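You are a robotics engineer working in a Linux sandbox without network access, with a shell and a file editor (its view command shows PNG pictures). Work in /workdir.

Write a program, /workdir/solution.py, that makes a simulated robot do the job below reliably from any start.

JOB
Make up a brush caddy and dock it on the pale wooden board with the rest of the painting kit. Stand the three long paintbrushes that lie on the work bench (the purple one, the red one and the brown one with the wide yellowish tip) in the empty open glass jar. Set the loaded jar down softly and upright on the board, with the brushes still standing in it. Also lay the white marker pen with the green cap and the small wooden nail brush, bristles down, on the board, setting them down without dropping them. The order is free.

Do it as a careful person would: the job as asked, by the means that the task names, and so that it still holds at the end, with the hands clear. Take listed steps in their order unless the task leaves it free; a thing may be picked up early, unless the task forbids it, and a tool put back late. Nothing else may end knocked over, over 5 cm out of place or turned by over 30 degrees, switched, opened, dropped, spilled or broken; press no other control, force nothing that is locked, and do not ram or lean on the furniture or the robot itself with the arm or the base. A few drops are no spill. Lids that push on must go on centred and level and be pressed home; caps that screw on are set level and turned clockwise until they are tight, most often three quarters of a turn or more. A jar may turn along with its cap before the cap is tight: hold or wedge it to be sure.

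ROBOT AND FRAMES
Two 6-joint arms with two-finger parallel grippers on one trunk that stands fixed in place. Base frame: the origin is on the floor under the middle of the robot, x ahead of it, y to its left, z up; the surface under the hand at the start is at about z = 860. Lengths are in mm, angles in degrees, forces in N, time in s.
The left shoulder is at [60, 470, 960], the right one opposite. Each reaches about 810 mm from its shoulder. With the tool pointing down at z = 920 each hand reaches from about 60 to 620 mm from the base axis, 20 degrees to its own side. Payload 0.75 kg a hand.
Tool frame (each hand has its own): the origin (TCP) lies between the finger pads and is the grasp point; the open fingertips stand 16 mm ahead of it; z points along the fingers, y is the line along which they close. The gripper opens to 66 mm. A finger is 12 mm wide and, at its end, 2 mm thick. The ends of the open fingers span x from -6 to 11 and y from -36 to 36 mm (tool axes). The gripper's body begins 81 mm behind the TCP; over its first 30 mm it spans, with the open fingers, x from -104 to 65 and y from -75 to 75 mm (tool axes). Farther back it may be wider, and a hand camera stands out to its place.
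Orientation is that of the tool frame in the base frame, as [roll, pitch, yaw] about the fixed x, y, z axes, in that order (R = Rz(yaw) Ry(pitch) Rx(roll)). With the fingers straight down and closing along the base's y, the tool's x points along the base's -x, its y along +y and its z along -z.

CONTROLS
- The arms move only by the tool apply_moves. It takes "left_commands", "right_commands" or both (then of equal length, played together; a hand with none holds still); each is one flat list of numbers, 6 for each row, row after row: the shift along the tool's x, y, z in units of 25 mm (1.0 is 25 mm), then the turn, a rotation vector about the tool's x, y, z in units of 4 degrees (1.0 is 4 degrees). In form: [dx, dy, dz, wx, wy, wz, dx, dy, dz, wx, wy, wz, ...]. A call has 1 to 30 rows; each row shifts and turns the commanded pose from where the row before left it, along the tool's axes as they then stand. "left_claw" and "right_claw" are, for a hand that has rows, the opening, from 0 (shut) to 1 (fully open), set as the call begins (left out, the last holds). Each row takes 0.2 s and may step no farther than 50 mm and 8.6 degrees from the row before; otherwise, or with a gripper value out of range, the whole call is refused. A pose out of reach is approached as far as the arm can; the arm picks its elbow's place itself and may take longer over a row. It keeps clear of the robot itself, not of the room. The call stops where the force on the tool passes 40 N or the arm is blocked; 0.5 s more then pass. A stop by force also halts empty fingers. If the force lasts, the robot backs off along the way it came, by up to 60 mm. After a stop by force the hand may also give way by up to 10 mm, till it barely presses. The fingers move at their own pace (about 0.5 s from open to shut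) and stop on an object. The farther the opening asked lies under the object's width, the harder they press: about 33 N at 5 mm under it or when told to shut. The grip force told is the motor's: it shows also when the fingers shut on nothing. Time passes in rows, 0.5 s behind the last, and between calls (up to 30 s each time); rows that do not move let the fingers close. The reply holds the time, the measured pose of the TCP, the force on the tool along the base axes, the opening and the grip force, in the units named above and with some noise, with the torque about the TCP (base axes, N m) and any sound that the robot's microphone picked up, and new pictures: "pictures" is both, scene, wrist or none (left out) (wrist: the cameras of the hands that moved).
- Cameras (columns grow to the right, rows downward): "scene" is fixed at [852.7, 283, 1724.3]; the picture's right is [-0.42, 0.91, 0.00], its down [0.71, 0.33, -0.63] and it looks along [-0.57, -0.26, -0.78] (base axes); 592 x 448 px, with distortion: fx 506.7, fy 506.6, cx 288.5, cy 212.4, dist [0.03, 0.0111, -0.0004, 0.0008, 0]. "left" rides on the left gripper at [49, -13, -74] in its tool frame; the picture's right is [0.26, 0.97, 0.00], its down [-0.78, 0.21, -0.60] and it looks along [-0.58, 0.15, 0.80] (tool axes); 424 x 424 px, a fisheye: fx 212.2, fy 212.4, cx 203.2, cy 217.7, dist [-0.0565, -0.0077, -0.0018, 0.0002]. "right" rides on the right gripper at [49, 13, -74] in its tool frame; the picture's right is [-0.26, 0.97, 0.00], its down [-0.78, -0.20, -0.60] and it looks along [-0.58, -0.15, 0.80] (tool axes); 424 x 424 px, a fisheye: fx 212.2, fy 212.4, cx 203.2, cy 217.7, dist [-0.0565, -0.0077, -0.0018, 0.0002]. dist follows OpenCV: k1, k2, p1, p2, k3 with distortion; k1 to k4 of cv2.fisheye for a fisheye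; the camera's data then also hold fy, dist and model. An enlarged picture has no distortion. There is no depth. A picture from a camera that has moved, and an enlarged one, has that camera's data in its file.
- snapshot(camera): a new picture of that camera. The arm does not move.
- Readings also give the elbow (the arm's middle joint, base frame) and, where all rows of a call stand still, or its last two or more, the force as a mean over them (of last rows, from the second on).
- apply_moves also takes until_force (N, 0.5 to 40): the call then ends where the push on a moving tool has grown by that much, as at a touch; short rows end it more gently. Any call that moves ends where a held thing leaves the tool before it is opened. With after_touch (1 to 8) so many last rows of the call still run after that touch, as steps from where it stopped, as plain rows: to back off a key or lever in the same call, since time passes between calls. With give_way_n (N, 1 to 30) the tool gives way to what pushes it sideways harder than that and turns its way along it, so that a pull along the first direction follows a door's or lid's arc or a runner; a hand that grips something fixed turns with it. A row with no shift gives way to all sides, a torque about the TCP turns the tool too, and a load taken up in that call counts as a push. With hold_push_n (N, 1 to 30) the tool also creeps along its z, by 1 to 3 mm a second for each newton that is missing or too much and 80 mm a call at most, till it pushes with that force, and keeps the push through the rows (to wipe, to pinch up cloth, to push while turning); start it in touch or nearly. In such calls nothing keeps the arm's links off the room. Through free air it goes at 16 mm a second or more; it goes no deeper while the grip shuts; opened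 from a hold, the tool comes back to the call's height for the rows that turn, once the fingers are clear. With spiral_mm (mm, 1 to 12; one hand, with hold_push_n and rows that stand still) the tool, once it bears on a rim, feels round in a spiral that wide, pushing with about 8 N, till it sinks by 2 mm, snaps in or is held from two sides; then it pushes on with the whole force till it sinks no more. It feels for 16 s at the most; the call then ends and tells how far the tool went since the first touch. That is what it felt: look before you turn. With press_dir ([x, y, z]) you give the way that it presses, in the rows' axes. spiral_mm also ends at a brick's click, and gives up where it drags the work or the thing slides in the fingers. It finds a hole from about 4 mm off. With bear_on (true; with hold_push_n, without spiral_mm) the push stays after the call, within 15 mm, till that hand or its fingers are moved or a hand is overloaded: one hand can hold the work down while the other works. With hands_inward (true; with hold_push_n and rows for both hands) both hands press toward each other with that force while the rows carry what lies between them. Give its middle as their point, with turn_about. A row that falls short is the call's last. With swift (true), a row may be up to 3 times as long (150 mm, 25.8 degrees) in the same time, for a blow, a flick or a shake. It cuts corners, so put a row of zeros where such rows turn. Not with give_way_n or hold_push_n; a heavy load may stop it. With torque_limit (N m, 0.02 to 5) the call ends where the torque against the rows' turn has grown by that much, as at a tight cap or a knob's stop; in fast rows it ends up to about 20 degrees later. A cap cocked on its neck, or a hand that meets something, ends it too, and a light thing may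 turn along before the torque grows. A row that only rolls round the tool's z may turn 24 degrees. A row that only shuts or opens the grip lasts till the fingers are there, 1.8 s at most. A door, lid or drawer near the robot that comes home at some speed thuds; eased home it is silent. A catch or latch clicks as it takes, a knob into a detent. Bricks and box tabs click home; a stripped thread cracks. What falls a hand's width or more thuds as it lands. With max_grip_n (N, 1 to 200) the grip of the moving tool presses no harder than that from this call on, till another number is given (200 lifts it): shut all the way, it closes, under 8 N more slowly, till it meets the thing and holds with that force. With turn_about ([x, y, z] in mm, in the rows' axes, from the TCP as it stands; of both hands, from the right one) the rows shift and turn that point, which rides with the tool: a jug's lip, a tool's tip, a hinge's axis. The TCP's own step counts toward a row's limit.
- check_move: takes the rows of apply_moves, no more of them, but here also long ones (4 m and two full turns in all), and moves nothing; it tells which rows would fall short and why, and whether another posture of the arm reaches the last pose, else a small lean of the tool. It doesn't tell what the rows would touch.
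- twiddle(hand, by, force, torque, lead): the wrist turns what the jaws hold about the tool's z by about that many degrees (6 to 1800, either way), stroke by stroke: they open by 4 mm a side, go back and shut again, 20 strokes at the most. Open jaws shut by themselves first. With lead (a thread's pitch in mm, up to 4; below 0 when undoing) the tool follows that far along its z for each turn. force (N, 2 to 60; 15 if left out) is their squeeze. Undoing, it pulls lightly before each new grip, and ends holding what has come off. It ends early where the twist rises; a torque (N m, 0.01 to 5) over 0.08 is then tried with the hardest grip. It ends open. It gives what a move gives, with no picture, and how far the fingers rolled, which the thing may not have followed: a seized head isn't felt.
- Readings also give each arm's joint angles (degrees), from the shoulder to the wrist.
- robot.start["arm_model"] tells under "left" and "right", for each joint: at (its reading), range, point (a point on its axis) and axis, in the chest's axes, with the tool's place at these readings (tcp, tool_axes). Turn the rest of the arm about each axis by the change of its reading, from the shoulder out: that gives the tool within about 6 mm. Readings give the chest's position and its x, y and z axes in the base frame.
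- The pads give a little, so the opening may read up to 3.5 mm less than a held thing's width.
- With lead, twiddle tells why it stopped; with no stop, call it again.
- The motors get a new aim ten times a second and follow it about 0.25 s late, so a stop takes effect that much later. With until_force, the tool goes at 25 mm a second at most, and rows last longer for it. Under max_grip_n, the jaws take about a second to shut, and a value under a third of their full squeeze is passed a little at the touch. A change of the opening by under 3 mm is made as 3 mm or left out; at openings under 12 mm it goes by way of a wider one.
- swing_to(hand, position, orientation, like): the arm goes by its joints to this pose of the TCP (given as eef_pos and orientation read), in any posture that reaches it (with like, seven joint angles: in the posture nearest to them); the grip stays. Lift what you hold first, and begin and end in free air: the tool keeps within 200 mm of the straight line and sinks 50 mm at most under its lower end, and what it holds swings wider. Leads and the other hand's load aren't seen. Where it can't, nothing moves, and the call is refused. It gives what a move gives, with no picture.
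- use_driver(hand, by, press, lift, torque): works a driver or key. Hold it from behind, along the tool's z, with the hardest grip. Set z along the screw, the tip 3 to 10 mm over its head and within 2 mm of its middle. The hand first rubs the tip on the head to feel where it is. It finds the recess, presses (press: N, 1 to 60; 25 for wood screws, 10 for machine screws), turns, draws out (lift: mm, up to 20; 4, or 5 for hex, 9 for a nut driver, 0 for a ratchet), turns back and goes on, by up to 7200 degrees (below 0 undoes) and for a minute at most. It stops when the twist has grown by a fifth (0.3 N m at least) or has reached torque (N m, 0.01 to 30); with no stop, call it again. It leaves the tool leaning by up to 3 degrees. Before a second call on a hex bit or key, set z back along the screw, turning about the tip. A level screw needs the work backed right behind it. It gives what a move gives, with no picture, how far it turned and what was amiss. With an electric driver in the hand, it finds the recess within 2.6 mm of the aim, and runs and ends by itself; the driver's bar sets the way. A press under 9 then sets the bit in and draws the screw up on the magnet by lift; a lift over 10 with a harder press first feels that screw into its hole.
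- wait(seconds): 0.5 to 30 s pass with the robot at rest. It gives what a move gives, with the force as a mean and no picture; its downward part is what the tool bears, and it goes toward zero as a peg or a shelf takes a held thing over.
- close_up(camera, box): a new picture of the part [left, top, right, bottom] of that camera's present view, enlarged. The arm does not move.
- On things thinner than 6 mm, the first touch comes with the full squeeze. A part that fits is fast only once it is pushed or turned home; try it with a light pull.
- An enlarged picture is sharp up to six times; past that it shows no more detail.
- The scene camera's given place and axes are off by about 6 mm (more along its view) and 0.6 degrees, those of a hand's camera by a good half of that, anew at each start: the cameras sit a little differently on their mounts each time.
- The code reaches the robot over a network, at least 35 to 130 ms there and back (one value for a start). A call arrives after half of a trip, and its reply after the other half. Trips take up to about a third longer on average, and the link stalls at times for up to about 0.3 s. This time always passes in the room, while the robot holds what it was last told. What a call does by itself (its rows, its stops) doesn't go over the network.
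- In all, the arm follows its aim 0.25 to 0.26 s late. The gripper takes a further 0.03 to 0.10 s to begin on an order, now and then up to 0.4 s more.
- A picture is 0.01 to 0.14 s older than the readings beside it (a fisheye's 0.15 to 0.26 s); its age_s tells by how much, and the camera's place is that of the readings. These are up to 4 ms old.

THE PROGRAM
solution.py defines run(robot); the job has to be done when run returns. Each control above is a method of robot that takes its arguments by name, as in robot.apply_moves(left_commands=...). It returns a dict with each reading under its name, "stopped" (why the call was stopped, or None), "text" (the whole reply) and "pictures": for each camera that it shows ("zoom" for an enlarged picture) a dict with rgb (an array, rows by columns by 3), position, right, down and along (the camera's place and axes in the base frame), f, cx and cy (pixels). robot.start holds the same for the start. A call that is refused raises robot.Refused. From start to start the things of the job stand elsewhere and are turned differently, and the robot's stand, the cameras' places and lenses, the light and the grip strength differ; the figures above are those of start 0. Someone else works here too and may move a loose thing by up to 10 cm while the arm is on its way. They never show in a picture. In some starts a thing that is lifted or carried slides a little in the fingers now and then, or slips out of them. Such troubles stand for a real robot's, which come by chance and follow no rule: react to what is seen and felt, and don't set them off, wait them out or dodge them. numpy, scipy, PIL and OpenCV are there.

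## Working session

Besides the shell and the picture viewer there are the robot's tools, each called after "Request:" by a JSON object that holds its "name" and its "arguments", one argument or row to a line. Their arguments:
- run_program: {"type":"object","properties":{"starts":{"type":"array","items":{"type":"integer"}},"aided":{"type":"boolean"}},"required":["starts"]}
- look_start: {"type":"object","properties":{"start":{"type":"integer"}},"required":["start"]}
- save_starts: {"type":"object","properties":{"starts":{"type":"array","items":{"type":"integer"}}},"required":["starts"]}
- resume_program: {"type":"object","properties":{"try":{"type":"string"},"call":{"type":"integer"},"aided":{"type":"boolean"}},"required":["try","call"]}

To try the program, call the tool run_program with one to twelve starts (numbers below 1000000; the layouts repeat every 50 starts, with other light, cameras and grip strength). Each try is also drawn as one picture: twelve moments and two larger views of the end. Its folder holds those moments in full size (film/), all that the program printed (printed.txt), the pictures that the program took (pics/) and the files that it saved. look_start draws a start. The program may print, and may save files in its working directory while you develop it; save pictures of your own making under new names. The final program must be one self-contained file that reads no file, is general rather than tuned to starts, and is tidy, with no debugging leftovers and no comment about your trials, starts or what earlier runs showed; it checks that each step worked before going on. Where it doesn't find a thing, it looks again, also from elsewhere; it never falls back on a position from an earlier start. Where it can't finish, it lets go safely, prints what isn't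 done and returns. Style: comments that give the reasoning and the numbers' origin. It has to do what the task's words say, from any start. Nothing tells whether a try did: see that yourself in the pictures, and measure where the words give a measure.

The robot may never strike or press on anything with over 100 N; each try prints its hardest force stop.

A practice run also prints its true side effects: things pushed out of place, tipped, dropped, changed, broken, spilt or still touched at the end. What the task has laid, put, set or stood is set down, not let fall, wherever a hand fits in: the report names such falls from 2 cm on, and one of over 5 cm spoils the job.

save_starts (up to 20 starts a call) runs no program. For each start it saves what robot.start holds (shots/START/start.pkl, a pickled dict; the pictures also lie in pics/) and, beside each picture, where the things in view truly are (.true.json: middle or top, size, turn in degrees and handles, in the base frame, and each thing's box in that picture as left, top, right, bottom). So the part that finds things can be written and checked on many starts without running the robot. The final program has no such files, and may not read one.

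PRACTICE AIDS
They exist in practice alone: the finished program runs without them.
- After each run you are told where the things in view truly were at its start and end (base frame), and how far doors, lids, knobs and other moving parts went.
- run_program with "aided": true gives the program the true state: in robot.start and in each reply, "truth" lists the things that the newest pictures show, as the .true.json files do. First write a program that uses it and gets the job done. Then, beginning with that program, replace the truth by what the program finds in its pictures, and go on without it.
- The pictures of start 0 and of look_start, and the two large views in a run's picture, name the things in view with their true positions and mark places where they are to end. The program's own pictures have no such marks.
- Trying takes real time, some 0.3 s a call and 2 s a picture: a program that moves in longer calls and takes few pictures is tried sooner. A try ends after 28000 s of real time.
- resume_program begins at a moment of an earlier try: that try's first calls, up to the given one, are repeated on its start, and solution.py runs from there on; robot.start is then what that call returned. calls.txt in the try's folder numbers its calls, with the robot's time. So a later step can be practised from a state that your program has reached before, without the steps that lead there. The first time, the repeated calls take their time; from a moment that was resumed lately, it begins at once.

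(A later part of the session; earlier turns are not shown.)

Request:
{"name": "run_program", "arguments": {
  "starts": [30,24,29,15,32,33,34,35],
  "aided": true
}}

```text
start 30: the program ran to its end; ended at 370 s after 206 calls; force stops 0; side effects: none; picture: runs/018_start30/film.png
truly, at the start (base frame, mm): purple flat brush middle [418.0, 233.0, 865.0], turned -88.0 degrees; open empty jar middle [414.0, 36.0, 903.0], turned 116.0 degrees; red flat brush middle [309.0, 324.0, 865.0], turned -68.0 degrees; wide bristle brush middle [427.0, -178.0, 865.0], turned 70.0 degrees; birch painting panel middle [278.0, -1.0, 869.0], turned -93.0 degrees; marker pen middle [202.0, 275.0, 869.0], turned 95.0 degrees; nail brush middle [316.0, -198.0, 877.0], turned 175.0 degrees; red pigment jar middle [582.0, -83.0, 917.0], turned -90.0 degrees; red-stained jar lid middle [547.0, 13.0, 865.0], turned 90.0 degrees; lilac tissue middle [549.0, -203.0, 860.0], its own corners [[527.0, -126.0, 860.0], [476.0, -234.0, 860.0], [571.0, -279.0, 860.0], [622.0, -171.0, 860.0]], 100% lying open; white tissue middle [547.0, -224.0, 861.0], its own corners [[518.0, -150.0, 861.0], [477.0, -262.0, 860.0], [575.0, -298.0, 860.0], [616.0, -186.0, 862.0]], 100% lying open; pencil middle [571.0, -142.0, 863.0], turned 157.0 degrees; violet pigment jar middle [620.0, -8.0, 917.0], turned -90.0 degrees; dried dye root middle [662.0, -138.0, 952.0], turned -119.0 degrees; ochre pigment jar middle [644.0, -128.0, 918.0], turned -90.0 degrees; navy jar lid middle [584.0, 131.0, 865.0], turned -90.0 degrees
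truly, at the end (base frame, mm): purple flat brush middle [324.0, 21.0, 976.0], turned -13.0 degrees; open empty jar middle [304.0, 36.0, 921.0], turned 116.0 degrees; red flat brush middle [325.0, 34.0, 967.0], turned -22.0 degrees; wide bristle brush middle [314.0, 55.0, 972.0], turned 35.0 degrees; birch painting panel middle [277.0, 0.0, 869.0], turned -93.0 degrees; marker pen middle [248.0, 12.0, 887.0], turned 84.0 degrees; nail brush middle [296.0, -46.0, 895.0], turned -55.0 degrees; weighing dish middle [350.0, 590.0, 875.0], turned -90.0 degrees; porcelain muller middle [485.0, 610.0, 911.0], turned -90.0 degrees; recipe card middle [280.0, -730.0, 860.0], its own corners [[238.0, -669.0, 860.0], [247.0, -796.0, 860.0], [322.0, -791.0, 860.0], [313.0, -664.0, 860.0]], 100% lying open; pestle middle [307.0, 779.0, 954.0], turned -34.0 degrees; mortar middle [336.0, 760.0, 905.0], turned -60.0 degrees; granite grinding slab middle [565.0, 435.0, 870.0], turned -87.0 degrees; pigment spoon middle [550.0, 275.0, 867.0], turned 5.0 degrees
OK calls 207 cpu 47 inset [11, 1, 6] apart [3, 10, 9] | 29 the fingers did not get the marker (opening 24 mm); 40 the fingers did not get the marker (opening 30 mm); ~43 dried dye  [-10   6  -1]; ~43 dried dye  [10 -6  1]; ~44 dried dye  [-10   6  -1]; ~44 dried dye  [10 -6  1]; ~45 dried dye  [-10   6  -1]; ~48 dried dye  [10 -6  1]; ~49 dried dye  [-10   6  -1]

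start 24: the program ran to its end; ended at 301 s after 194 calls; force stops 0; side effects: none; picture: runs/018_start24/film.png
truly, at the start (base frame, mm): purple flat brush middle [401.0, 180.0, 865.0], turned -76.0 degrees; open empty jar middle [428.0, -32.0, 903.0], turned 152.0 degrees; red flat brush middle [305.0, 198.0, 865.0], turned 83.0 degrees; wide bristle brush middle [349.0, -321.0, 865.0], turned 100.0 degrees; birch painting panel middle [265.0, -89.0, 869.0], turned 2.0 degrees; marker pen middle [218.0, 197.0, 869.0], turned -87.0 degrees; nail brush middle [246.0, -245.0, 877.0], turned -90.0 degrees; red-stained jar lid middle [547.0, -88.0, 865.0], turned 90.0 degrees; red pigment jar middle [582.0, -183.0, 917.0], turned -90.0 degrees; pigment spoon middle [550.0, 175.0, 867.0], turned 5.0 degrees; navy jar lid middle [584.0, 31.0, 865.0], turned -90.0 degrees; violet pigment jar middle [620.0, -108.0, 917.0], turned -90.0 degrees; pencil middle [571.0, -242.0, 863.0], turned 157.0 degrees; lilac tissue middle [549.0, -303.0, 860.0], its own corners [[527.0, -226.0, 860.0], [476.0, -335.0, 860.0], [571.0, -379.0, 860.0], [622.0, -271.0, 860.0]], 100% lying open; white tissue middle [547.0, -324.0, 861.0], its own corners [[518.0, -250.0, 861.0], [477.0, -362.0, 860.0], [575.0, -398.0, 860.0], [616.0, -286.0, 862.0]], 100% lying open; dried dye root middle [662.0, -238.0, 952.0], turned -119.0 degrees
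truly, at the end (base frame, mm): purple flat brush middle [330.0, -98.0, 974.0], turned -8.0 degrees; open empty jar middle [307.0, -106.0, 921.0], turned 151.0 degrees; red flat brush middle [327.0, -108.0, 967.0], turned -10.0 degrees; wide bristle brush middle [324.0, -118.0, 970.0], turned -18.0 degrees; birch painting panel middle [265.0, -87.0, 869.0], turned 2.0 degrees; marker pen middle [265.0, -41.0, 887.0], turned 179.0 degrees; nail brush middle [233.0, -89.0, 895.0], turned 39.0 degrees; white tissue middle [547.0, -324.0, 861.0], its own corners [[518.0, -250.0, 861.0], [477.0, -362.0, 860.0], [575.0, -398.0, 860.0], [616.0, -286.0, 862.0]], 100% lying open; granite grinding slab middle [565.0, 335.0, 870.0], turned -87.0 degrees; lilac tissue middle [549.0, -303.0, 860.0], its own corners [[527.0, -226.0, 860.0], [476.0, -335.0, 860.0], [571.0, -379.0, 860.0], [622.0, -271.0, 860.0]], 100% lying open; batch stamp middle [430.0, -770.0, 899.0], turned -90.0 degrees; recipe card middle [280.0, -830.0, 860.0], its own corners [[238.0, -769.0, 860.0], [246.0, -896.0, 860.0], [322.0, -891.0, 860.0], [313.0, -764.0, 860.0]], 100% lying open
truly, parts that move: right hot plate heat dial turns from 210 (shut) to 0 (open) degrees: 210 at the start, 210 to 210 on the way, 210 at the end
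OK calls 195 cpu 31 inset [6, 14, 11] apart [0, 21, 10] | 147 tip at [-2. 13. 22.]; 167 the fingers did not get the jar (opening 65 mm); 181 jar tilt 7; 188 jar tilt 7

start 29: the program ran to its end; ended at 318 s after 198 calls; force stops 0; side effects: none; picture: runs/018_start29/film.png
truly, at the start (base frame, mm): purple flat brush middle [421.0, 227.0, 865.0], turned -66.0 degrees; open empty jar middle [504.0, 9.0, 903.0], turned -9.0 degrees; red flat brush middle [350.0, 120.0, 865.0], turned -90.0 degrees; wide bristle brush middle [466.0, -374.0, 865.0], turned -108.0 degrees; birch painting panel middle [339.0, -159.0, 869.0], turned -96.0 degrees; marker pen middle [289.0, 111.0, 869.0], turned 116.0 degrees; nail brush middle [366.0, -326.0, 877.0], turned 92.0 degrees; red pigment jar middle [632.0, -233.0, 917.0], turned -90.0 degrees; red-stained jar lid middle [597.0, -137.0, 865.0], turned 90.0 degrees; pigment spoon middle [600.0, 125.0, 867.0], turned 5.0 degrees
truly, at the end (base frame, mm): purple flat brush middle [374.0, -101.0, 973.0], turned 10.0 degrees; open empty jar middle [351.0, -110.0, 921.0], turned -3.0 degrees; red flat brush middle [364.0, -93.0, 970.0], turned 20.0 degrees; wide bristle brush middle [359.0, -102.0, 975.0], turned 29.0 degrees; birch painting panel middle [339.0, -159.0, 869.0], turned -96.0 degrees; marker pen middle [295.0, -162.0, 887.0], turned 83.0 degrees; nail brush middle [359.0, -202.0, 895.0], turned -61.0 degrees; pestle middle [357.0, 629.0, 954.0], turned -34.0 degrees; weighing dish middle [400.0, 440.0, 875.0], turned -90.0 degrees; mortar middle [386.0, 610.0, 905.0], turned -60.0 degrees; porcelain muller middle [535.0, 460.0, 911.0], turned -90.0 degrees; white tissue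 middle [597.0, -374.0, 861.0], its own corners [[568.0, -300.0, 861.0], [527.0, -412.0, 860.0], [625.0, -448.0, 860.0], [666.0, -336.0, 862.0]], 100% lying open; lilac tissue middle [599.0, -353.0, 860.0], its own corners [[577.0, -276.0, 860.0], [526.0, -384.0, 860.0], [621.0, -429.0, 860.0], [672.0, -321.0, 860.0]], 100% lying open
truly, parts that move: right hot plate heat dial turns from 210 (shut) to 0 (open) degrees: 210 at the start, 210 to 210 on the way, 210 at the end
OK calls 199 cpu 30 inset [11, 3, 6] apart [20, 5, 13] | 89 tip at [ 2. -7. 21.]; 166 the fingers did not get the jar (opening 64 mm); 182 jar tilt 9

start 15: the program ran to its end; ended at 288 s after 181 calls; force stops 0; side effects: none; picture: runs/018_start15/film.png
truly, at the start (base frame, mm): purple flat brush middle [539.0, 157.0, 865.0], turned 80.0 degrees; open empty jar middle [542.0, -42.0, 903.0], turned -130.0 degrees; red flat brush middle [476.0, 249.0, 865.0], turned -98.0 degrees; wide bristle brush middle [555.0, -323.0, 865.0], turned -86.0 degrees; birch painting panel middle [396.0, -22.0, 869.0], turned 92.0 degrees; marker pen middle [331.0, 194.0, 869.0], turned -103.0 degrees; nail brush middle [398.0, -221.0, 877.0], turned 13.0 degrees
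truly, at the end (base frame, mm): purple flat brush middle [436.0, 46.0, 977.0], turned 14.0 degrees; open empty jar middle [420.0, 28.0, 921.0], turned -111.0 degrees; red flat brush middle [438.0, 37.0, 967.0], turned 16.0 degrees; wide bristle brush middle [442.0, 27.0, 970.0], turned 7.0 degrees; birch painting panel middle [396.0, -22.0, 869.0], turned 92.0 degrees; marker pen middle [355.0, -23.0, 887.0], turned 89.0 degrees; nail brush middle [423.0, -59.0, 895.0], turned -55.0 degrees; weighing dish middle [450.0, 540.0, 875.0], turned -90.0 degrees; pestle middle [407.0, 729.0, 954.0], turned -34.0 degrees; mortar middle [436.0, 710.0, 905.0], turned -60.0 degrees; porcelain muller middle [585.0, 560.0, 911.0], turned -90.0 degrees; recipe card middle [380.0, -780.0, 860.0], its own corners [[338.0, -719.0, 860.0], [346.0, -846.0, 860.0], [422.0, -841.0, 860.0], [413.0, -714.0, 860.0]], 100% lying open
truly, parts that move: right hot plate heat dial turns from 210 (shut) to 0 (open) degrees: 210 at the start, 210 to 210 on the way, 210 at the end
OK calls 182 cpu 26 inset [11, 3, 5] apart [22, 21, 11] | 148 tip at [-4. 15. 10.]

start 32: the program ran to its end; ended at 296 s after 193 calls; force stops 1, the hardest at 40 N; side effects: none; picture: runs/018_start32/film.png
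truly, at the start (base frame, mm): purple flat brush middle [443.0, 206.0, 865.0], turned 92.0 degrees; open empty jar middle [453.0, 13.0, 903.0], turned 2.0 degrees; red flat brush middle [377.0, 225.0, 865.0], turned -109.0 degrees; wide bristle brush middle [423.0, -318.0, 865.0], turned -177.0 degrees; birch painting panel middle [340.0, -10.0, 869.0], turned -90.0 degrees; marker pen middle [292.0, 263.0, 869.0], turned -87.0 degrees; nail brush middle [301.0, -221.0, 877.0], turned -104.0 degrees; red-stained jar lid middle [597.0, -38.0, 865.0], turned 90.0 degrees; red pigment jar middle [632.0, -133.0, 917.0], turned -90.0 degrees
truly, at the end (base frame, mm): purple flat brush middle [385.0, 41.0, 972.0], turned 2.0 degrees; open empty jar middle [361.0, 39.0, 921.0], turned 1.0 degrees; red flat brush middle [379.0, 51.0, 968.0], turned 8.0 degrees; wide bristle brush middle [382.0, 30.0, 971.0], turned 2.0 degrees; birch painting panel middle [337.0, -10.0, 869.0], turned -90.0 degrees; marker pen middle [299.0, -9.0, 887.0], turned 90.0 degrees; nail brush middle [364.0, -54.0, 895.0], turned 129.0 degrees; weighing dish middle [400.0, 540.0, 875.0], turned -90.0 degrees; recipe card middle [330.0, -780.0, 860.0], its own corners [[288.0, -719.0, 860.0], [296.0, -846.0, 860.0], [372.0, -841.0, 860.0], [363.0, -714.0, 860.0]], 100% lying open
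OK calls 194 cpu 27 inset [17, 0, 7] apart [17, 19, 19] | 24 STOP 24 stopped in row 1 (left hand): the force on the tool passed its

start 33: the program ran to its end; ended at 465 s after 303 calls; force stops 0; side effects: none; picture: runs/018_start33/film.png
truly, at the start (base frame, mm): purple flat brush middle [475.0, 176.0, 865.0], turned 4.0 degrees; open empty jar middle [490.0, 59.0, 903.0], turned -28.0 degrees; red flat brush middle [391.0, 366.0, 865.0], turned -18.0 degrees; wide bristle brush middle [392.0, -194.0, 865.0], turned 5.0 degrees; birch painting panel middle [317.0, 7.0, 869.0], turned 83.0 degrees; marker pen middle [355.0, 254.0, 869.0], turned -19.0 degrees; nail brush middle [367.0, -327.0, 877.0], turned 44.0 degrees; red pigment jar middle [632.0, -83.0, 917.0], turned -90.0 degrees; red-stained jar lid middle [597.0, 13.0, 865.0], turned 90.0 degrees; lilac tissue middle [599.0, -203.0, 860.0], its own corners [[577.0, -126.0, 860.0], [526.0, -234.0, 860.0], [621.0, -279.0, 860.0], [672.0, -171.0, 860.0]], 100% lying open; white tissue middle [597.0, -224.0, 861.0], its own corners [[568.0, -150.0, 861.0], [527.0, -262.0, 860.0], [625.0, -298.0, 860.0], [666.0, -186.0, 862.0]], 100% lying open; pencil middle [621.0, -142.0, 863.0], turned 157.0 degrees
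truly, at the end (base frame, mm): purple flat brush middle [365.0, 57.0, 974.0], turned -4.0 degrees; open empty jar middle [342.0, 52.0, 921.0], turned -35.0 degrees; red flat brush middle [362.0, 47.0, 966.0], turned -11.0 degrees; wide bristle brush middle [358.0, 37.0, 971.0], turned -16.0 degrees; birch painting panel middle [320.0, 6.0, 869.0], turned 83.0 degrees; marker pen middle [277.0, 19.0, 888.0], turned 83.0 degrees; nail brush middle [334.0, -37.0, 895.0], turned -59.0 degrees; weighing dish middle [400.0, 590.0, 875.0], turned -90.0 degrees; recipe card middle [330.0, -730.0, 860.0], its own corners [[288.0, -669.0, 860.0], [297.0, -796.0, 860.0], [372.0, -791.0, 860.0], [363.0, -664.0, 860.0]], 100% lying open; pestle middle [357.0, 779.0, 954.0], turned -34.0 degrees; porcelain muller middle [535.0, 610.0, 911.0], turned -90.0 degrees; mortar middle [386.0, 760.0, 905.0], turned -60.0 degrees; granite grinding slab middle [615.0, 435.0, 870.0], turned -87.0 degrees
truly, parts that move: right hot plate heat dial turns from 210 (shut) to 0 (open) degrees: 210 at the start, 210 to 210 on the way, 210 at the end
OK calls 304 cpu 40 inset [11, 5, 8] apart [15, 17, 15] | ~21 marker pen [-10  65   1]; 21 the marker is not where it was; 183 the tip of the purple brush does not stay over the jar; 192 touch purple brush foot 857; 229 the tip of the purple brush does not stay over the jar; 238 touch purple brush foot 857

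start 34: the program ran to its end; ended at 307 s after 182 calls; force stops 0; side effects: none; picture: runs/018_start34/film.png
truly, at the start (base frame, mm): purple flat brush middle [418.0, 302.0, 865.0], turned 94.0 degrees; open empty jar middle [447.0, 91.0, 903.0], turned 109.0 degrees; red flat brush middle [331.0, 271.0, 865.0], turned -83.0 degrees; wide bristle brush middle [402.0, -42.0, 865.0], turned -159.0 degrees; birch painting panel middle [276.0, 94.0, 869.0], turned 0.0 degrees; marker pen middle [271.0, 300.0, 869.0], turned -79.0 degrees; nail brush middle [344.0, -167.0, 877.0], turned 62.0 degrees; batch stamp middle [430.0, -670.0, 899.0], turned -90.0 degrees; recipe card middle [280.0, -730.0, 860.0], its own corners [[238.0, -669.0, 860.0], [247.0, -796.0, 860.0], [322.0, -791.0, 860.0], [313.0, -664.0, 860.0]], 100% lying open; pigment spoon middle [550.0, 275.0, 867.0], turned 5.0 degrees; navy jar lid middle [584.0, 131.0, 865.0], turned -90.0 degrees; red-stained jar lid middle [547.0, 13.0, 865.0], turned 90.0 degrees; sponge middle [580.0, -670.0, 876.0]; granite grinding slab middle [565.0, 435.0, 870.0], turned -87.0 degrees
truly, at the end (base frame, mm): purple flat brush middle [350.0, 72.0, 972.0], turned 2.0 degrees; open empty jar middle [326.0, 71.0, 921.0], turned 109.0 degrees; red flat brush middle [344.0, 82.0, 968.0], turned 8.0 degrees; wide bristle brush middle [341.0, 67.0, 976.0], turned 30.0 degrees; birch painting panel middle [276.0, 97.0, 869.0], turned -1.0 degrees; marker pen middle [277.0, 133.0, 887.0], turned -1.0 degrees; nail brush middle [236.0, 72.0, 895.0], turned 40.0 degrees; weighing dish middle [350.0, 590.0, 875.0], turned -90.0 degrees; porcelain muller middle [485.0, 610.0, 911.0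], turned -90.0 degrees; pestle middle [307.0, 779.0, 954.0], turned -34.0 degrees; recipe card middle [280.0, -730.0, 860.0], its own corners [[238.0, -669.0, 860.0], [247.0, -796.0, 860.0], [322.0, -791.0, 860.0], [313.0, -664.0, 860.0]], 100% lying open; mortar middle [336.0, 760.0, 905.0], turned -60.0 degrees; granite grinding slab middle [565.0, 435.0, 870.0], turned -87.0 degrees; pigment spoon middle [550.0, 275.0, 867.0], turned 5.0 degrees
OK calls 183 cpu 28 inset [19, 0, 6] apart [12, 18, 17] |

start 35: the program ran to its end; ended at 292 s after 177 calls; force stops 0; side effects: none; picture: runs/018_start35/film.png
truly, at the start (base frame, mm): purple flat brush middle [439.0, 334.0, 865.0], turned 100.0 degrees; open empty jar middle [478.0, 48.0, 903.0], turned -124.0 degrees; red flat brush middle [388.0, 358.0, 865.0], turned 92.0 degrees; wide bristle brush middle [440.0, -220.0, 865.0], turned -90.0 degrees; birch painting panel middle [323.0, -76.0, 869.0], turned 81.0 degrees; marker pen middle [269.0, 197.0, 869.0], turned 118.0 degrees; nail brush middle [281.0, -281.0, 877.0], turned 5.0 degrees; red-stained jar lid middle [597.0, -37.0, 865.0], turned 90.0 degrees; red pigment jar middle [632.0, -133.0, 917.0], turned -90.0 degrees
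truly, at the end (base frame, mm): purple flat brush middle [367.0, -39.0, 973.0], turned -15.0 degrees; open empty jar middle [343.0, -38.0, 921.0], turned -149.0 degrees; red flat brush middle [363.0, -29.0, 970.0], turned -14.0 degrees; wide bristle brush middle [361.0, -50.0, 970.0], turned -22.0 degrees; birch painting panel middle [324.0, -74.0, 869.0], turned 80.0 degrees; marker pen middle [273.0, -63.0, 887.0], turned -99.0 degrees; nail brush middle [323.0, -117.0, 895.0], turned -63.0 degrees; weighing dish middle [400.0, 540.0, 875.0], turned -90.0 degrees; mortar middle [386.0, 710.0, 905.0], turned -60.0 degrees; porcelain muller middle [535.0, 560.0, 911.0], turned -90.0 degrees; recipe card middle [330.0, -780.0, 860.0], its own corners [[288.0, -719.0, 860.0], [297.0, -846.0, 860.0], [372.0, -841.0, 860.0], [363.0, -714.0, 860.0]], 100% lying open; granite grinding slab middle [615.0, 385.0, 870.0], turned -87.0 degrees
OK calls 178 cpu 25 inset [2, 3, 18] apart [12, 23, 10] |
```

```bash
cd /workdir && grep -v "dried dye" runs/018_start30/trace.txt | sed -n 18,62p | cut -c1-200; echo ------; grep -n "pick_jar" -A22 runs/018_start24/trace.txt | cut -c1-200 | head -70
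```

```text
31 survey 
  31 in_the_way -> None 
32 pick   <left marker az0 t0 r0>
  32 scan -> <marker [206.5 269.1 860. ] y98 s0.60 err [ 4.5 -5.9] 3> 
  33 scan -> <marker [207.8 267.3 860. ] y98 s0.57 err [ 5.8 -7.7] 3> 
  37 touch_down -> True z 875.6 gap 42.4 F [0.4, 0.4, 11.1]
Looking again: the fingers did not get the marker (opening 30 mm)
42 survey 
  42 in_the_way -> None 
43 pick   <right nail brush az0 t0 r0>
  43 scan -> <nail brush [ 312.2 -187.2  860. ] y174 s0.95 err [-3.8 10.8] -1> 
  44 scan -> <nail brush [ 312.  -189.2  860. ] y174 s0.84 err [-4.   8.8] -1> 
  48 lift -> None gap 35.2
49 bring_to_board   <right nail brush az0 t0 r0> 
  48 roomiest -> 14.45 <nail brush [291.2 -37.1 878. ] y-55 s0.00 err [-24.8 160.9] -50> 
  52 scan -> <board [268.5   7.  860. ] y87 s0.50 err [-9.5  8. ] 0> 
  52 scan -> <board [268.5   7.  860. ] y87 s0.50 err [-9.5  8. ] 0> 
  52 board_moved -> False 
  53 scan -> <nail brush [291.5 -38.3 900.7] y-58 s0.62 err [-6.5 10.7] -3> 
  53 load_error -> [ 1. -1.  0.] 
54 set_down   <right nail brush az0 t0 r0> <nail brush [291.2 -37.1 878. ] y-55 s0.00 err [-6.8 11.9] 0> [-1.   1.  -1.1]
  57 touch_down -> True z 910.3 gap 35.2 F [2.7, 5.9, 10.7] ([298.0, -47.0, 896.0], -54.0, 4, [878.0, 914.0])
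61 survey 
  62 inspect -> <nail brush [290.2 -40.1 878. ] y-55 s0.77 err [-6.8  6.9] -1> 
  62 in_the_way -> None 
63 stand_in_jar   <left red brush az180 t15 r0>
  63 standing -> 0.00 0 
64 pick   <left red brush az180 t15 r0>
  64 scan -> <red brush [314.6 320.4 860. ] y296 s0.82 err [ 5.6 -3.6] 4> 
  67 scan -> <red brush [315.9 317.7 860. ] y297 s0.80 err [ 6.9 -6.3] 5> 
  70 touch_down -> True z 876.8 gap 34.4 F [1.4, -0.7, 8.7]
   ~71 red flat brush by [4. 1. 0.] to [313.0, 325.0, 865.0] yaw -68.0 -68.0 tilt 1
  72 lift -> None gap 8.0
  73 gauging_spot -> [350. 163. 860.] 
  77 touch_down -> True z 996.5 gap 8.0 F [0.1, -3.1, 8.4] ([356.0, 160.0, 956.0], -34.0, 83, [859.0, 1053.0])
  78 gauge -> -10.21 
  81 fit_rim -> <jar [409.3  43.  860. ] y0 s0.68 err [-4.7  7. ] 0> 
  81 fit_tip -> [-16.1  16.8   0. ] 1.00 
  83 fit_rim -> <jar [410.7  41.6 860. ] y0 s0.56 err [-3.3  5.6] 0> 
  83 fit_tip -> [0.  0.7 0. ] 0.97 
  83 aim_at_jar ->  true tip rel rim [ 3.2 -7.5 16.9]
84 lower_into_jar   
  87 lower_into_jar -> None [([434.0, 31.0, 949.0], -21.0, 67, [861.0, 1036.0]), ([414.0, 36.0, 903.0], 116.0, 0, [860.0, 946.0])]
89 survey 
  89 has_fallen -> False <red brush [604. -10. 860.] y58 s0.20 err [170. -41.] 79>
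------
122:154 pick_jar   <right jar az170 t-45 r0>
123-  158 fit_fingers -> [8.4 4.2 0. ] 0.90 
124-  158 fit_jar -> <jar [423.4 -26.5 851.6] y0 s0.42 err [-4.6  5.5] 0> 
125-  158 fit_rim -> <jar [431.5 -24.9 860. ] y0 s0.74 err [3.5 7.1] 0> 
126-Looking again: the fingers did not get the jar (opening 65 mm)
127-171 survey 
128-  171 has_fallen -> False <purple brush [628.5 -53.  860. ] y361 s0.40 err [178.5 -36. ] 2>
129-  171 has_fallen -> False <purple brush [636. -86. 860.] y337 s0.32 err [186. -69.] -22>
130-  171 has_fallen -> False <purple brush [ 645. -212.  860.] y255 s0.21 err [ 195. -195.] -104>
131-  171 has_fallen -> False <red brush [562.5 -52.  860. ] y366 s0.01 err [111.5 -26. ] 6>
132-  171 has_fallen -> False <red brush [580.5 182.5 860. ] y4 s-0.26 err [129.5 208.5] 4>
133-  171 has_fallen -> False <red brush [585.   -7.5 860. ] y224 s-0.44 err [134.   18.5] -136>
134-  171 has_fallen -> False <brown brush [512.5 179.5 860. ] y363 s0.26 err [ 61.5 216.5] 9>
135-  171 has_fallen -> False <brown brush [ 635.5 -250.   860. ] y448 s-0.08 err [ 184.5 -213. ] 94>
136-  171 has_fallen -> False <brown brush [686.5 -78.  860. ] y116 s-0.23 err [235.5 -41. ] 122>
137-  171 in_the_way -> None 
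138:172 pick_jar   <right jar az170 t-45 r0>
139-  175 fit_fingers -> [8.4 4.2 0. ] 0.90 
140-  175 fit_jar -> <jar [424.3 -24.7 851.9] y0 s0.44 err [-6.7  6.3] 0> 
141-  175 fit_rim -> <jar [434.3 -24.2 860. ] y0 s0.73 err [3.3 6.8] 0> 
142-   ~177 purple flat brush by [ 4.  1. -1.] to [454.0, -16.0, 958.0] yaw -1.0 3.0 tilt 64
143-   ~177 open empty jar by [4. 2. 0.] to [435.0, -29.0, 903.0] yaw 155.0 159.0 tilt 0
144-   ~177 red flat brush by [4. 1. 0.] to [455.0, -25.0, 949.0] yaw 0.0 2.0 tilt 64
145-   ~177 wide bristle brush by [5. 2. 0.] to [456.0, -35.0, 952.0] yaw -6.0 -5.0 tilt 68
146-  180 lift -> None gap 62.5
147-181 bring_to_board   <right jar az170 t-45 r0> 
148-  180 roomiest -> 14.28 <jar [315.7 -99.8 878. ] y2 s0.00 err [-117.3  -74.8] 0> 
149-  184 scan -> <board [268.  -83.5 860. ] y2 s0.43 err [3.  3.5] 0> 
150-  184 scan -> <board [268.  -83.5 860. ] y2 s0.43 err [3.  3.5] 0> 
151-  184 board_moved -> False 
152-  185 fit_rim -> <jar [324.7 -93.2 904.3] y0 s0.51 err [6.7 6.8] 0> 
153-  185 load_error -> [9.8 5.6 0. ] 
154-186 set_down   <right jar az170 t-45 r0> <jar [315.7 -99.8 878. ] y0 s0.00 err [-2.3  0.2] 0> [-15.6  -4.4  -7.2]
155-  189 touch_down -> True z 958.6 gap 62.5 F [-1.1, 1.9, 6.6] ([310.0, -106.0, 924.0], 159.0, 7, [877.0, 971.0])
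156-193 survey 
157-  194 inspect -> <jar [310.8 -97.  878. ] y0 s0.65 err [3.8 9. ] 0> 
158-  194 has_fallen -> False <purple brush [639.  -87.5 860. ] y337 s0.32 err [309.   10.5] -15>
159-  194 has_fallen -> False <purple brush [639.  -98.5 860. ] y121 s0.26 err [309.   -0.5] 129>
160-  194 has_fallen -> False <purple brush [588.5 186.  860. ] y6 s0.21 err [258.5 284. ] 14>
```

```bash
cd /workdir && grep -n "pick_jar" -A14 runs/018_start29/trace.txt | cut -c1-200 | head -50; echo -----; sed -n 14,32p runs/018_start32/trace.txt | cut -c1-220; echo ----; grep -n "stand_in_jar <left purple\|stand_in_jar.*purple" -A26 runs/018_start33/trace.txt | cut -c1-160 | grep -v "scan\|fit_rim\|inspect" | head -70
```

```text
124:154 pick_jar   <right jar az180 t-55 r0>
125-  158 fit_fingers -> [-0.7 10.5  0. ] 0.90 
126-  158 fit_jar -> <jar [504.7  -3.8 847.9] y0 s0.43 err [  0.7 -12.8] 0> 
127-  158 fit_rim -> <jar [509.2   3.1 860. ] y0 s0.73 err [ 5.2 -5.9] 0> 
128-Looking again: the fingers did not get the jar (opening 64 mm)
129-170 survey 
130-  170 has_fallen -> False <purple brush [ 657. -157.  860.] y319 s0.50 err [ 130. -161.] -33>
131-  170 has_fallen -> False <purple brush [662.5 -77.5 860. ] y26 s0.36 err [135.5 -81.5] 34>
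132-  170 has_fallen -> False <purple brush [584.  115.5 860. ] y191 s0.19 err [ 57.  111.5] -161>
133-  170 has_fallen -> False <red brush [ 592.5 -219.   860. ] y467 s0.38 err [  68.5 -234. ] 113>
134-  170 has_fallen -> False <red brush [ 675.  -217.5  860. ] y189 s0.22 err [ 151.  -232.5] -165>
135-  170 has_fallen -> False <red brush [ 660. -160.  860.] y319 s-0.09 err [ 136. -175.] -35>
136-  170 has_fallen -> False <brown brush [ 638.5 -301.   860. ] y337 s0.25 err [ 116.5 -296. ] -14>
137-  170 has_fallen -> False <brown brush [633.5 122.5 860. ] y9 s0.09 err [111.5 127.5] 18>
138-  170 has_fallen -> False <brown brush [ 661. -161.  860.] y319 s-0.29 err [ 139. -156.] -32>
--
140:171 pick_jar   <right jar az180 t-55 r0>
141-  175 fit_fingers -> [0.  9.8 0. ] 0.91 
142-  175 fit_jar -> <jar [503.9  -3.9 847.1] y0 s0.39 err [ -0.1 -10.9] 0> 
143-  175 fit_rim -> <jar [508.5   1.7 860. ] y0 s0.74 err [ 4.5 -5.3] 0> 
144-  183 lift -> None gap 63.4
145-184 bring_to_board   <right jar az180 t-55 r0> 
146-  183 roomiest -> 14.50 <jar [ 368.8 -113.6  878. ] y84 s0.00 err [-136.2 -121.6] 0> 
147-  187 scan -> <board [ 338. -154.  860.] y84 s0.51 err [-1.  5.] 0> 
148-  187 scan -> <board [ 338. -154.  860.] y84 s0.51 err [-1.  5.] 0> 
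149-  187 board_moved -> False 
150-  188 fit_rim -> <jar [ 374.8 -109.3  903.1] y0 s0.45 err [10.8 -2.3] 0> 
151-  188 load_error -> [7.  4.2 0. ] 
152-189 set_down   <right jar az180 t-55 r0> <jar [ 368.8 -113.6  878. ] y0 s0.00 err [ 4.8 -6.6] 0> [-13.6 -10.9 -15. ]
153-  192 touch_down -> True z 953.3 gap 63.4 F [-2.1, -1.8, 6.5] ([359.0, -110.0, 925.0], -3.0, 9, [877.0, 973.0])
154-197 survey 
-----
  19 scan -> <marker [294.1 265.1 860. ] y273 s0.62 err [2.1 2.1] 0> 
  20 scan -> <marker [294.7 271.2 860. ] y273 s0.59 err [2.7 8.2] 0> 
  23 touch_down -> True z 878.0 gap 41.8 F [1.8, -1.2, 12.1]
   STOP 24 stopped in row 1 (left hand): the force on the tool passed its limit at 40 N (the readings are from after the stop); the commanded pose is now the measured one
  26 lift -> None gap 16.6
27 bring_to_board   <left marker az0 t0 r0> 
  26 roomiest -> 16.52 <marker [299.  -11.5 878. ] y90 s0.00 err [  11.  -275.5] 178> 
  31 scan -> <board [338.  -13.5 860. ] y90 s0.46 err [-2.  -3.5] 0> 
  31 scan -> <board [338.  -13.5 860. ] y90 s0.46 err [-2.  -3.5] 0> 
  31 board_moved -> False 
  32 scan -> <marker [302.6  -6.3 904.6] y93 s0.43 err [-0.4 -1.3] 2> 
  32 load_error -> [2. 6. 0.] 
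33 set_down   <left marker az0 t0 r0> <marker [299.  -11.5 878. ] y90 s0.00 err [-4.  -6.5] -1> [-2.  -6.   1.6]
  37 touch_down -> True z 898.0 gap 16.6 F [0.6, -0.5, 8.0] ([300.0, -10.0, 887.0], 90.0, 2, [878.0, 896.0])
41 survey 
  42 inspect -> <marker [297.  -16.5 878. ] y90 s0.66 err [-2.  -7.5] 0> 
  42 in_the_way -> None 
43 pick   <right nail brush az0 t0 r0>
  43 scan -> <nail brush [ 300.1 -220.9  860. ] y75 s0.91 err [-0.9  0.1] -1> 
----
130:153 stand_in_jar   <left purple brush az180 t0 r0>
131-  153 standing -> 0.00 0 
132-154 pick   <left purple brush az180 t0 r0>
135-  158 touch_down -> True z 875.6 gap 34.6 F [7.2, -5.1, 15.0]
136-  161 lift -> None gap 8.3
137-  162 gauging_spot -> [287.6 166.4 860. ] 
138-  168 touch_down -> True z 1000.2 gap 8.3 F [1.3, -0.9, 9.7] ([305.0, 175.0, 963.0], -16.0, 86, [859.0, 1066.0])
139-  169 gauge -> -16.71 
141-  173 fit_tip -> [9.1 6.3 0. ] 0.61 
143-  175 fit_tip -> [9.8 7.  0. ] 0.59 
145-  177 fit_tip -> [6.3 6.3 0. ] 0.75 
147-  179 fit_tip -> [-19.6   4.9   0. ] 0.72 
149-  181 fit_tip -> [-9.8  0.7  0. ] 0.72 
151-  183 fit_tip -> [-21.    6.3   0. ] 0.62 
152-Looking again: the tip of the purple brush does not stay over the jar
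153-187 set_down   <left purple brush az180 t0 r0> <purple brush [474. 169. 860.] y4 s1.04 err [-2. -3.] 1> [22.6  2.9 -0.5]
154-  192 touch_down -> True z 875.5 gap 8.3 F [2.4, -1.0, 9.1] ([479.0, 174.0, 866.0], 3.0, 2, [857.0, 875.0])
155-196 survey 
156-  196 has_fallen -> False <red brush [614.5 -61.5 860. ] y130 s0.33 err [ 246.5 -111.5] 132>
--
163:197 stand_in_jar   <left purple brush az180 t0 r0>
164-  197 standing -> 0.00 0 
165-198 pick   <left purple brush az180 t0 r0>
168-  204 touch_down -> True z 876.0 gap 34.4 F [-0.7, 0.4, 8.6]
169-  207 lift -> None gap 8.3
170-  208 gauging_spot -> [287.6 166.4 860. ] 
171-  214 touch_down -> True z 1000.5 gap 8.3 F [-0.2, 1.2, 9.3] ([306.0, 175.0, 963.0], -19.0, 86, [859.0, 1066.0])
172-  215 gauge -> -17.01 
174-  219 fit_tip -> [9.8 5.6 0. ] 0.60 
176-  221 fit_tip -> [10.5  6.3  0. ] 0.58 
178-  223 fit_tip -> [5.6 5.6 0. ] 0.73 
180-  225 fit_tip -> [-30.1   9.1   0. ] 0.73 
182-  227 fit_tip -> [-22.4   5.6   0. ] 0.64 
183-   ~228 red flat brush by [-3. -6.  0.] to [367.0, 43.0, 967.0] yaw -4.0 -15.0 tilt 69
184-   ~228 wide bristle brush by [-8. -5.  0.] to [362.0, 35.0, 974.0] yaw 11.0 -10.0 tilt 80
186-  229 fit_tip -> [ 30.8 -30.1   0. ] 0.72 
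187-Looking again: the tip of the purple brush does not stay over the jar
188-233 set_down   <left purple brush az180 t0 r0> <purple brush [474. 169. 860.] y4 s1.04 err [-8. -3.] 1> [25.3  0.5 -0.3]
189-  238 touch_down -> True z 875.6 gap 8.3 F [-0.5, -0.5, 7.2] ([481.0, 170.0, 866.0], 4.0, 2, [857.0, 875.0])
--
200:245 stand_in_jar   <left purple brush az180 t-5 r0>
201-  245 standing -> 0.00 0 
202-246 pick   <left purple brush az180 t-5 r0>
205-  250 touch_down -> True z 877.0 gap 34.6 F [0.8, -2.0, 9.4]
206-  253 lift -> None gap 8.3
207-  254 gauging_spot -> [617.6 226.4 860. ] 
208-  260 touch_down -> True z 997.7 gap 8.3 F [-0.5, 1.0, 7.8] ([636.0, 237.0, 963.0], -11.0, 88, [860.0, 1066.0])
209-  261 gauge -> -15.17 
211-  265 fit_tip -> [13.3  6.3  0. ] 0.59 
213-  267 fit_tip -> [13.3  5.6  0. ] 0.61 
215-  269 fit_tip -> [12.6  4.9  0. ] 0.60 
217-  271 fit_tip -> [ 0.  -0.7  0. ] 0.71 
218-  271 aim_at_jar ->  true tip rel rim [-8.   7.5  9.4]
219-272 lower_into_jar   
220-  275 lower_into_jar -> None [([371.0, 55.0, 973.0], -4.0, 65, [880.0, 1067.0]), ([367.0, 43.0, 967.0], -15.0, 69, [879.0, 1054.0]), ([362.0, 35.0, 974.0], 
221-277 survey 
222-  277 has_fallen -> False <purple brush [631.  68. 860.] y298 s0.65 err [260.  13.] -58>
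223-  277 has_fallen -> False <purple brush [660. -18. 860.] y246 s0.39 err [289. -73.] -110>
224-  277 has_fallen -> False <purple brush [618.   59.5 860. ] y36 s0.35 err [247.    4.5] 40>
225-  277 has_fallen -> False <red brush [614.5 -61.5 860. ] y130 s0.34 err [ 247.5 -104.5] 145>
226-  277 has_fallen -> False <red brush [617.5  58.5 860. ] y36 s0.30 err [250.5  15.5] 51>
```

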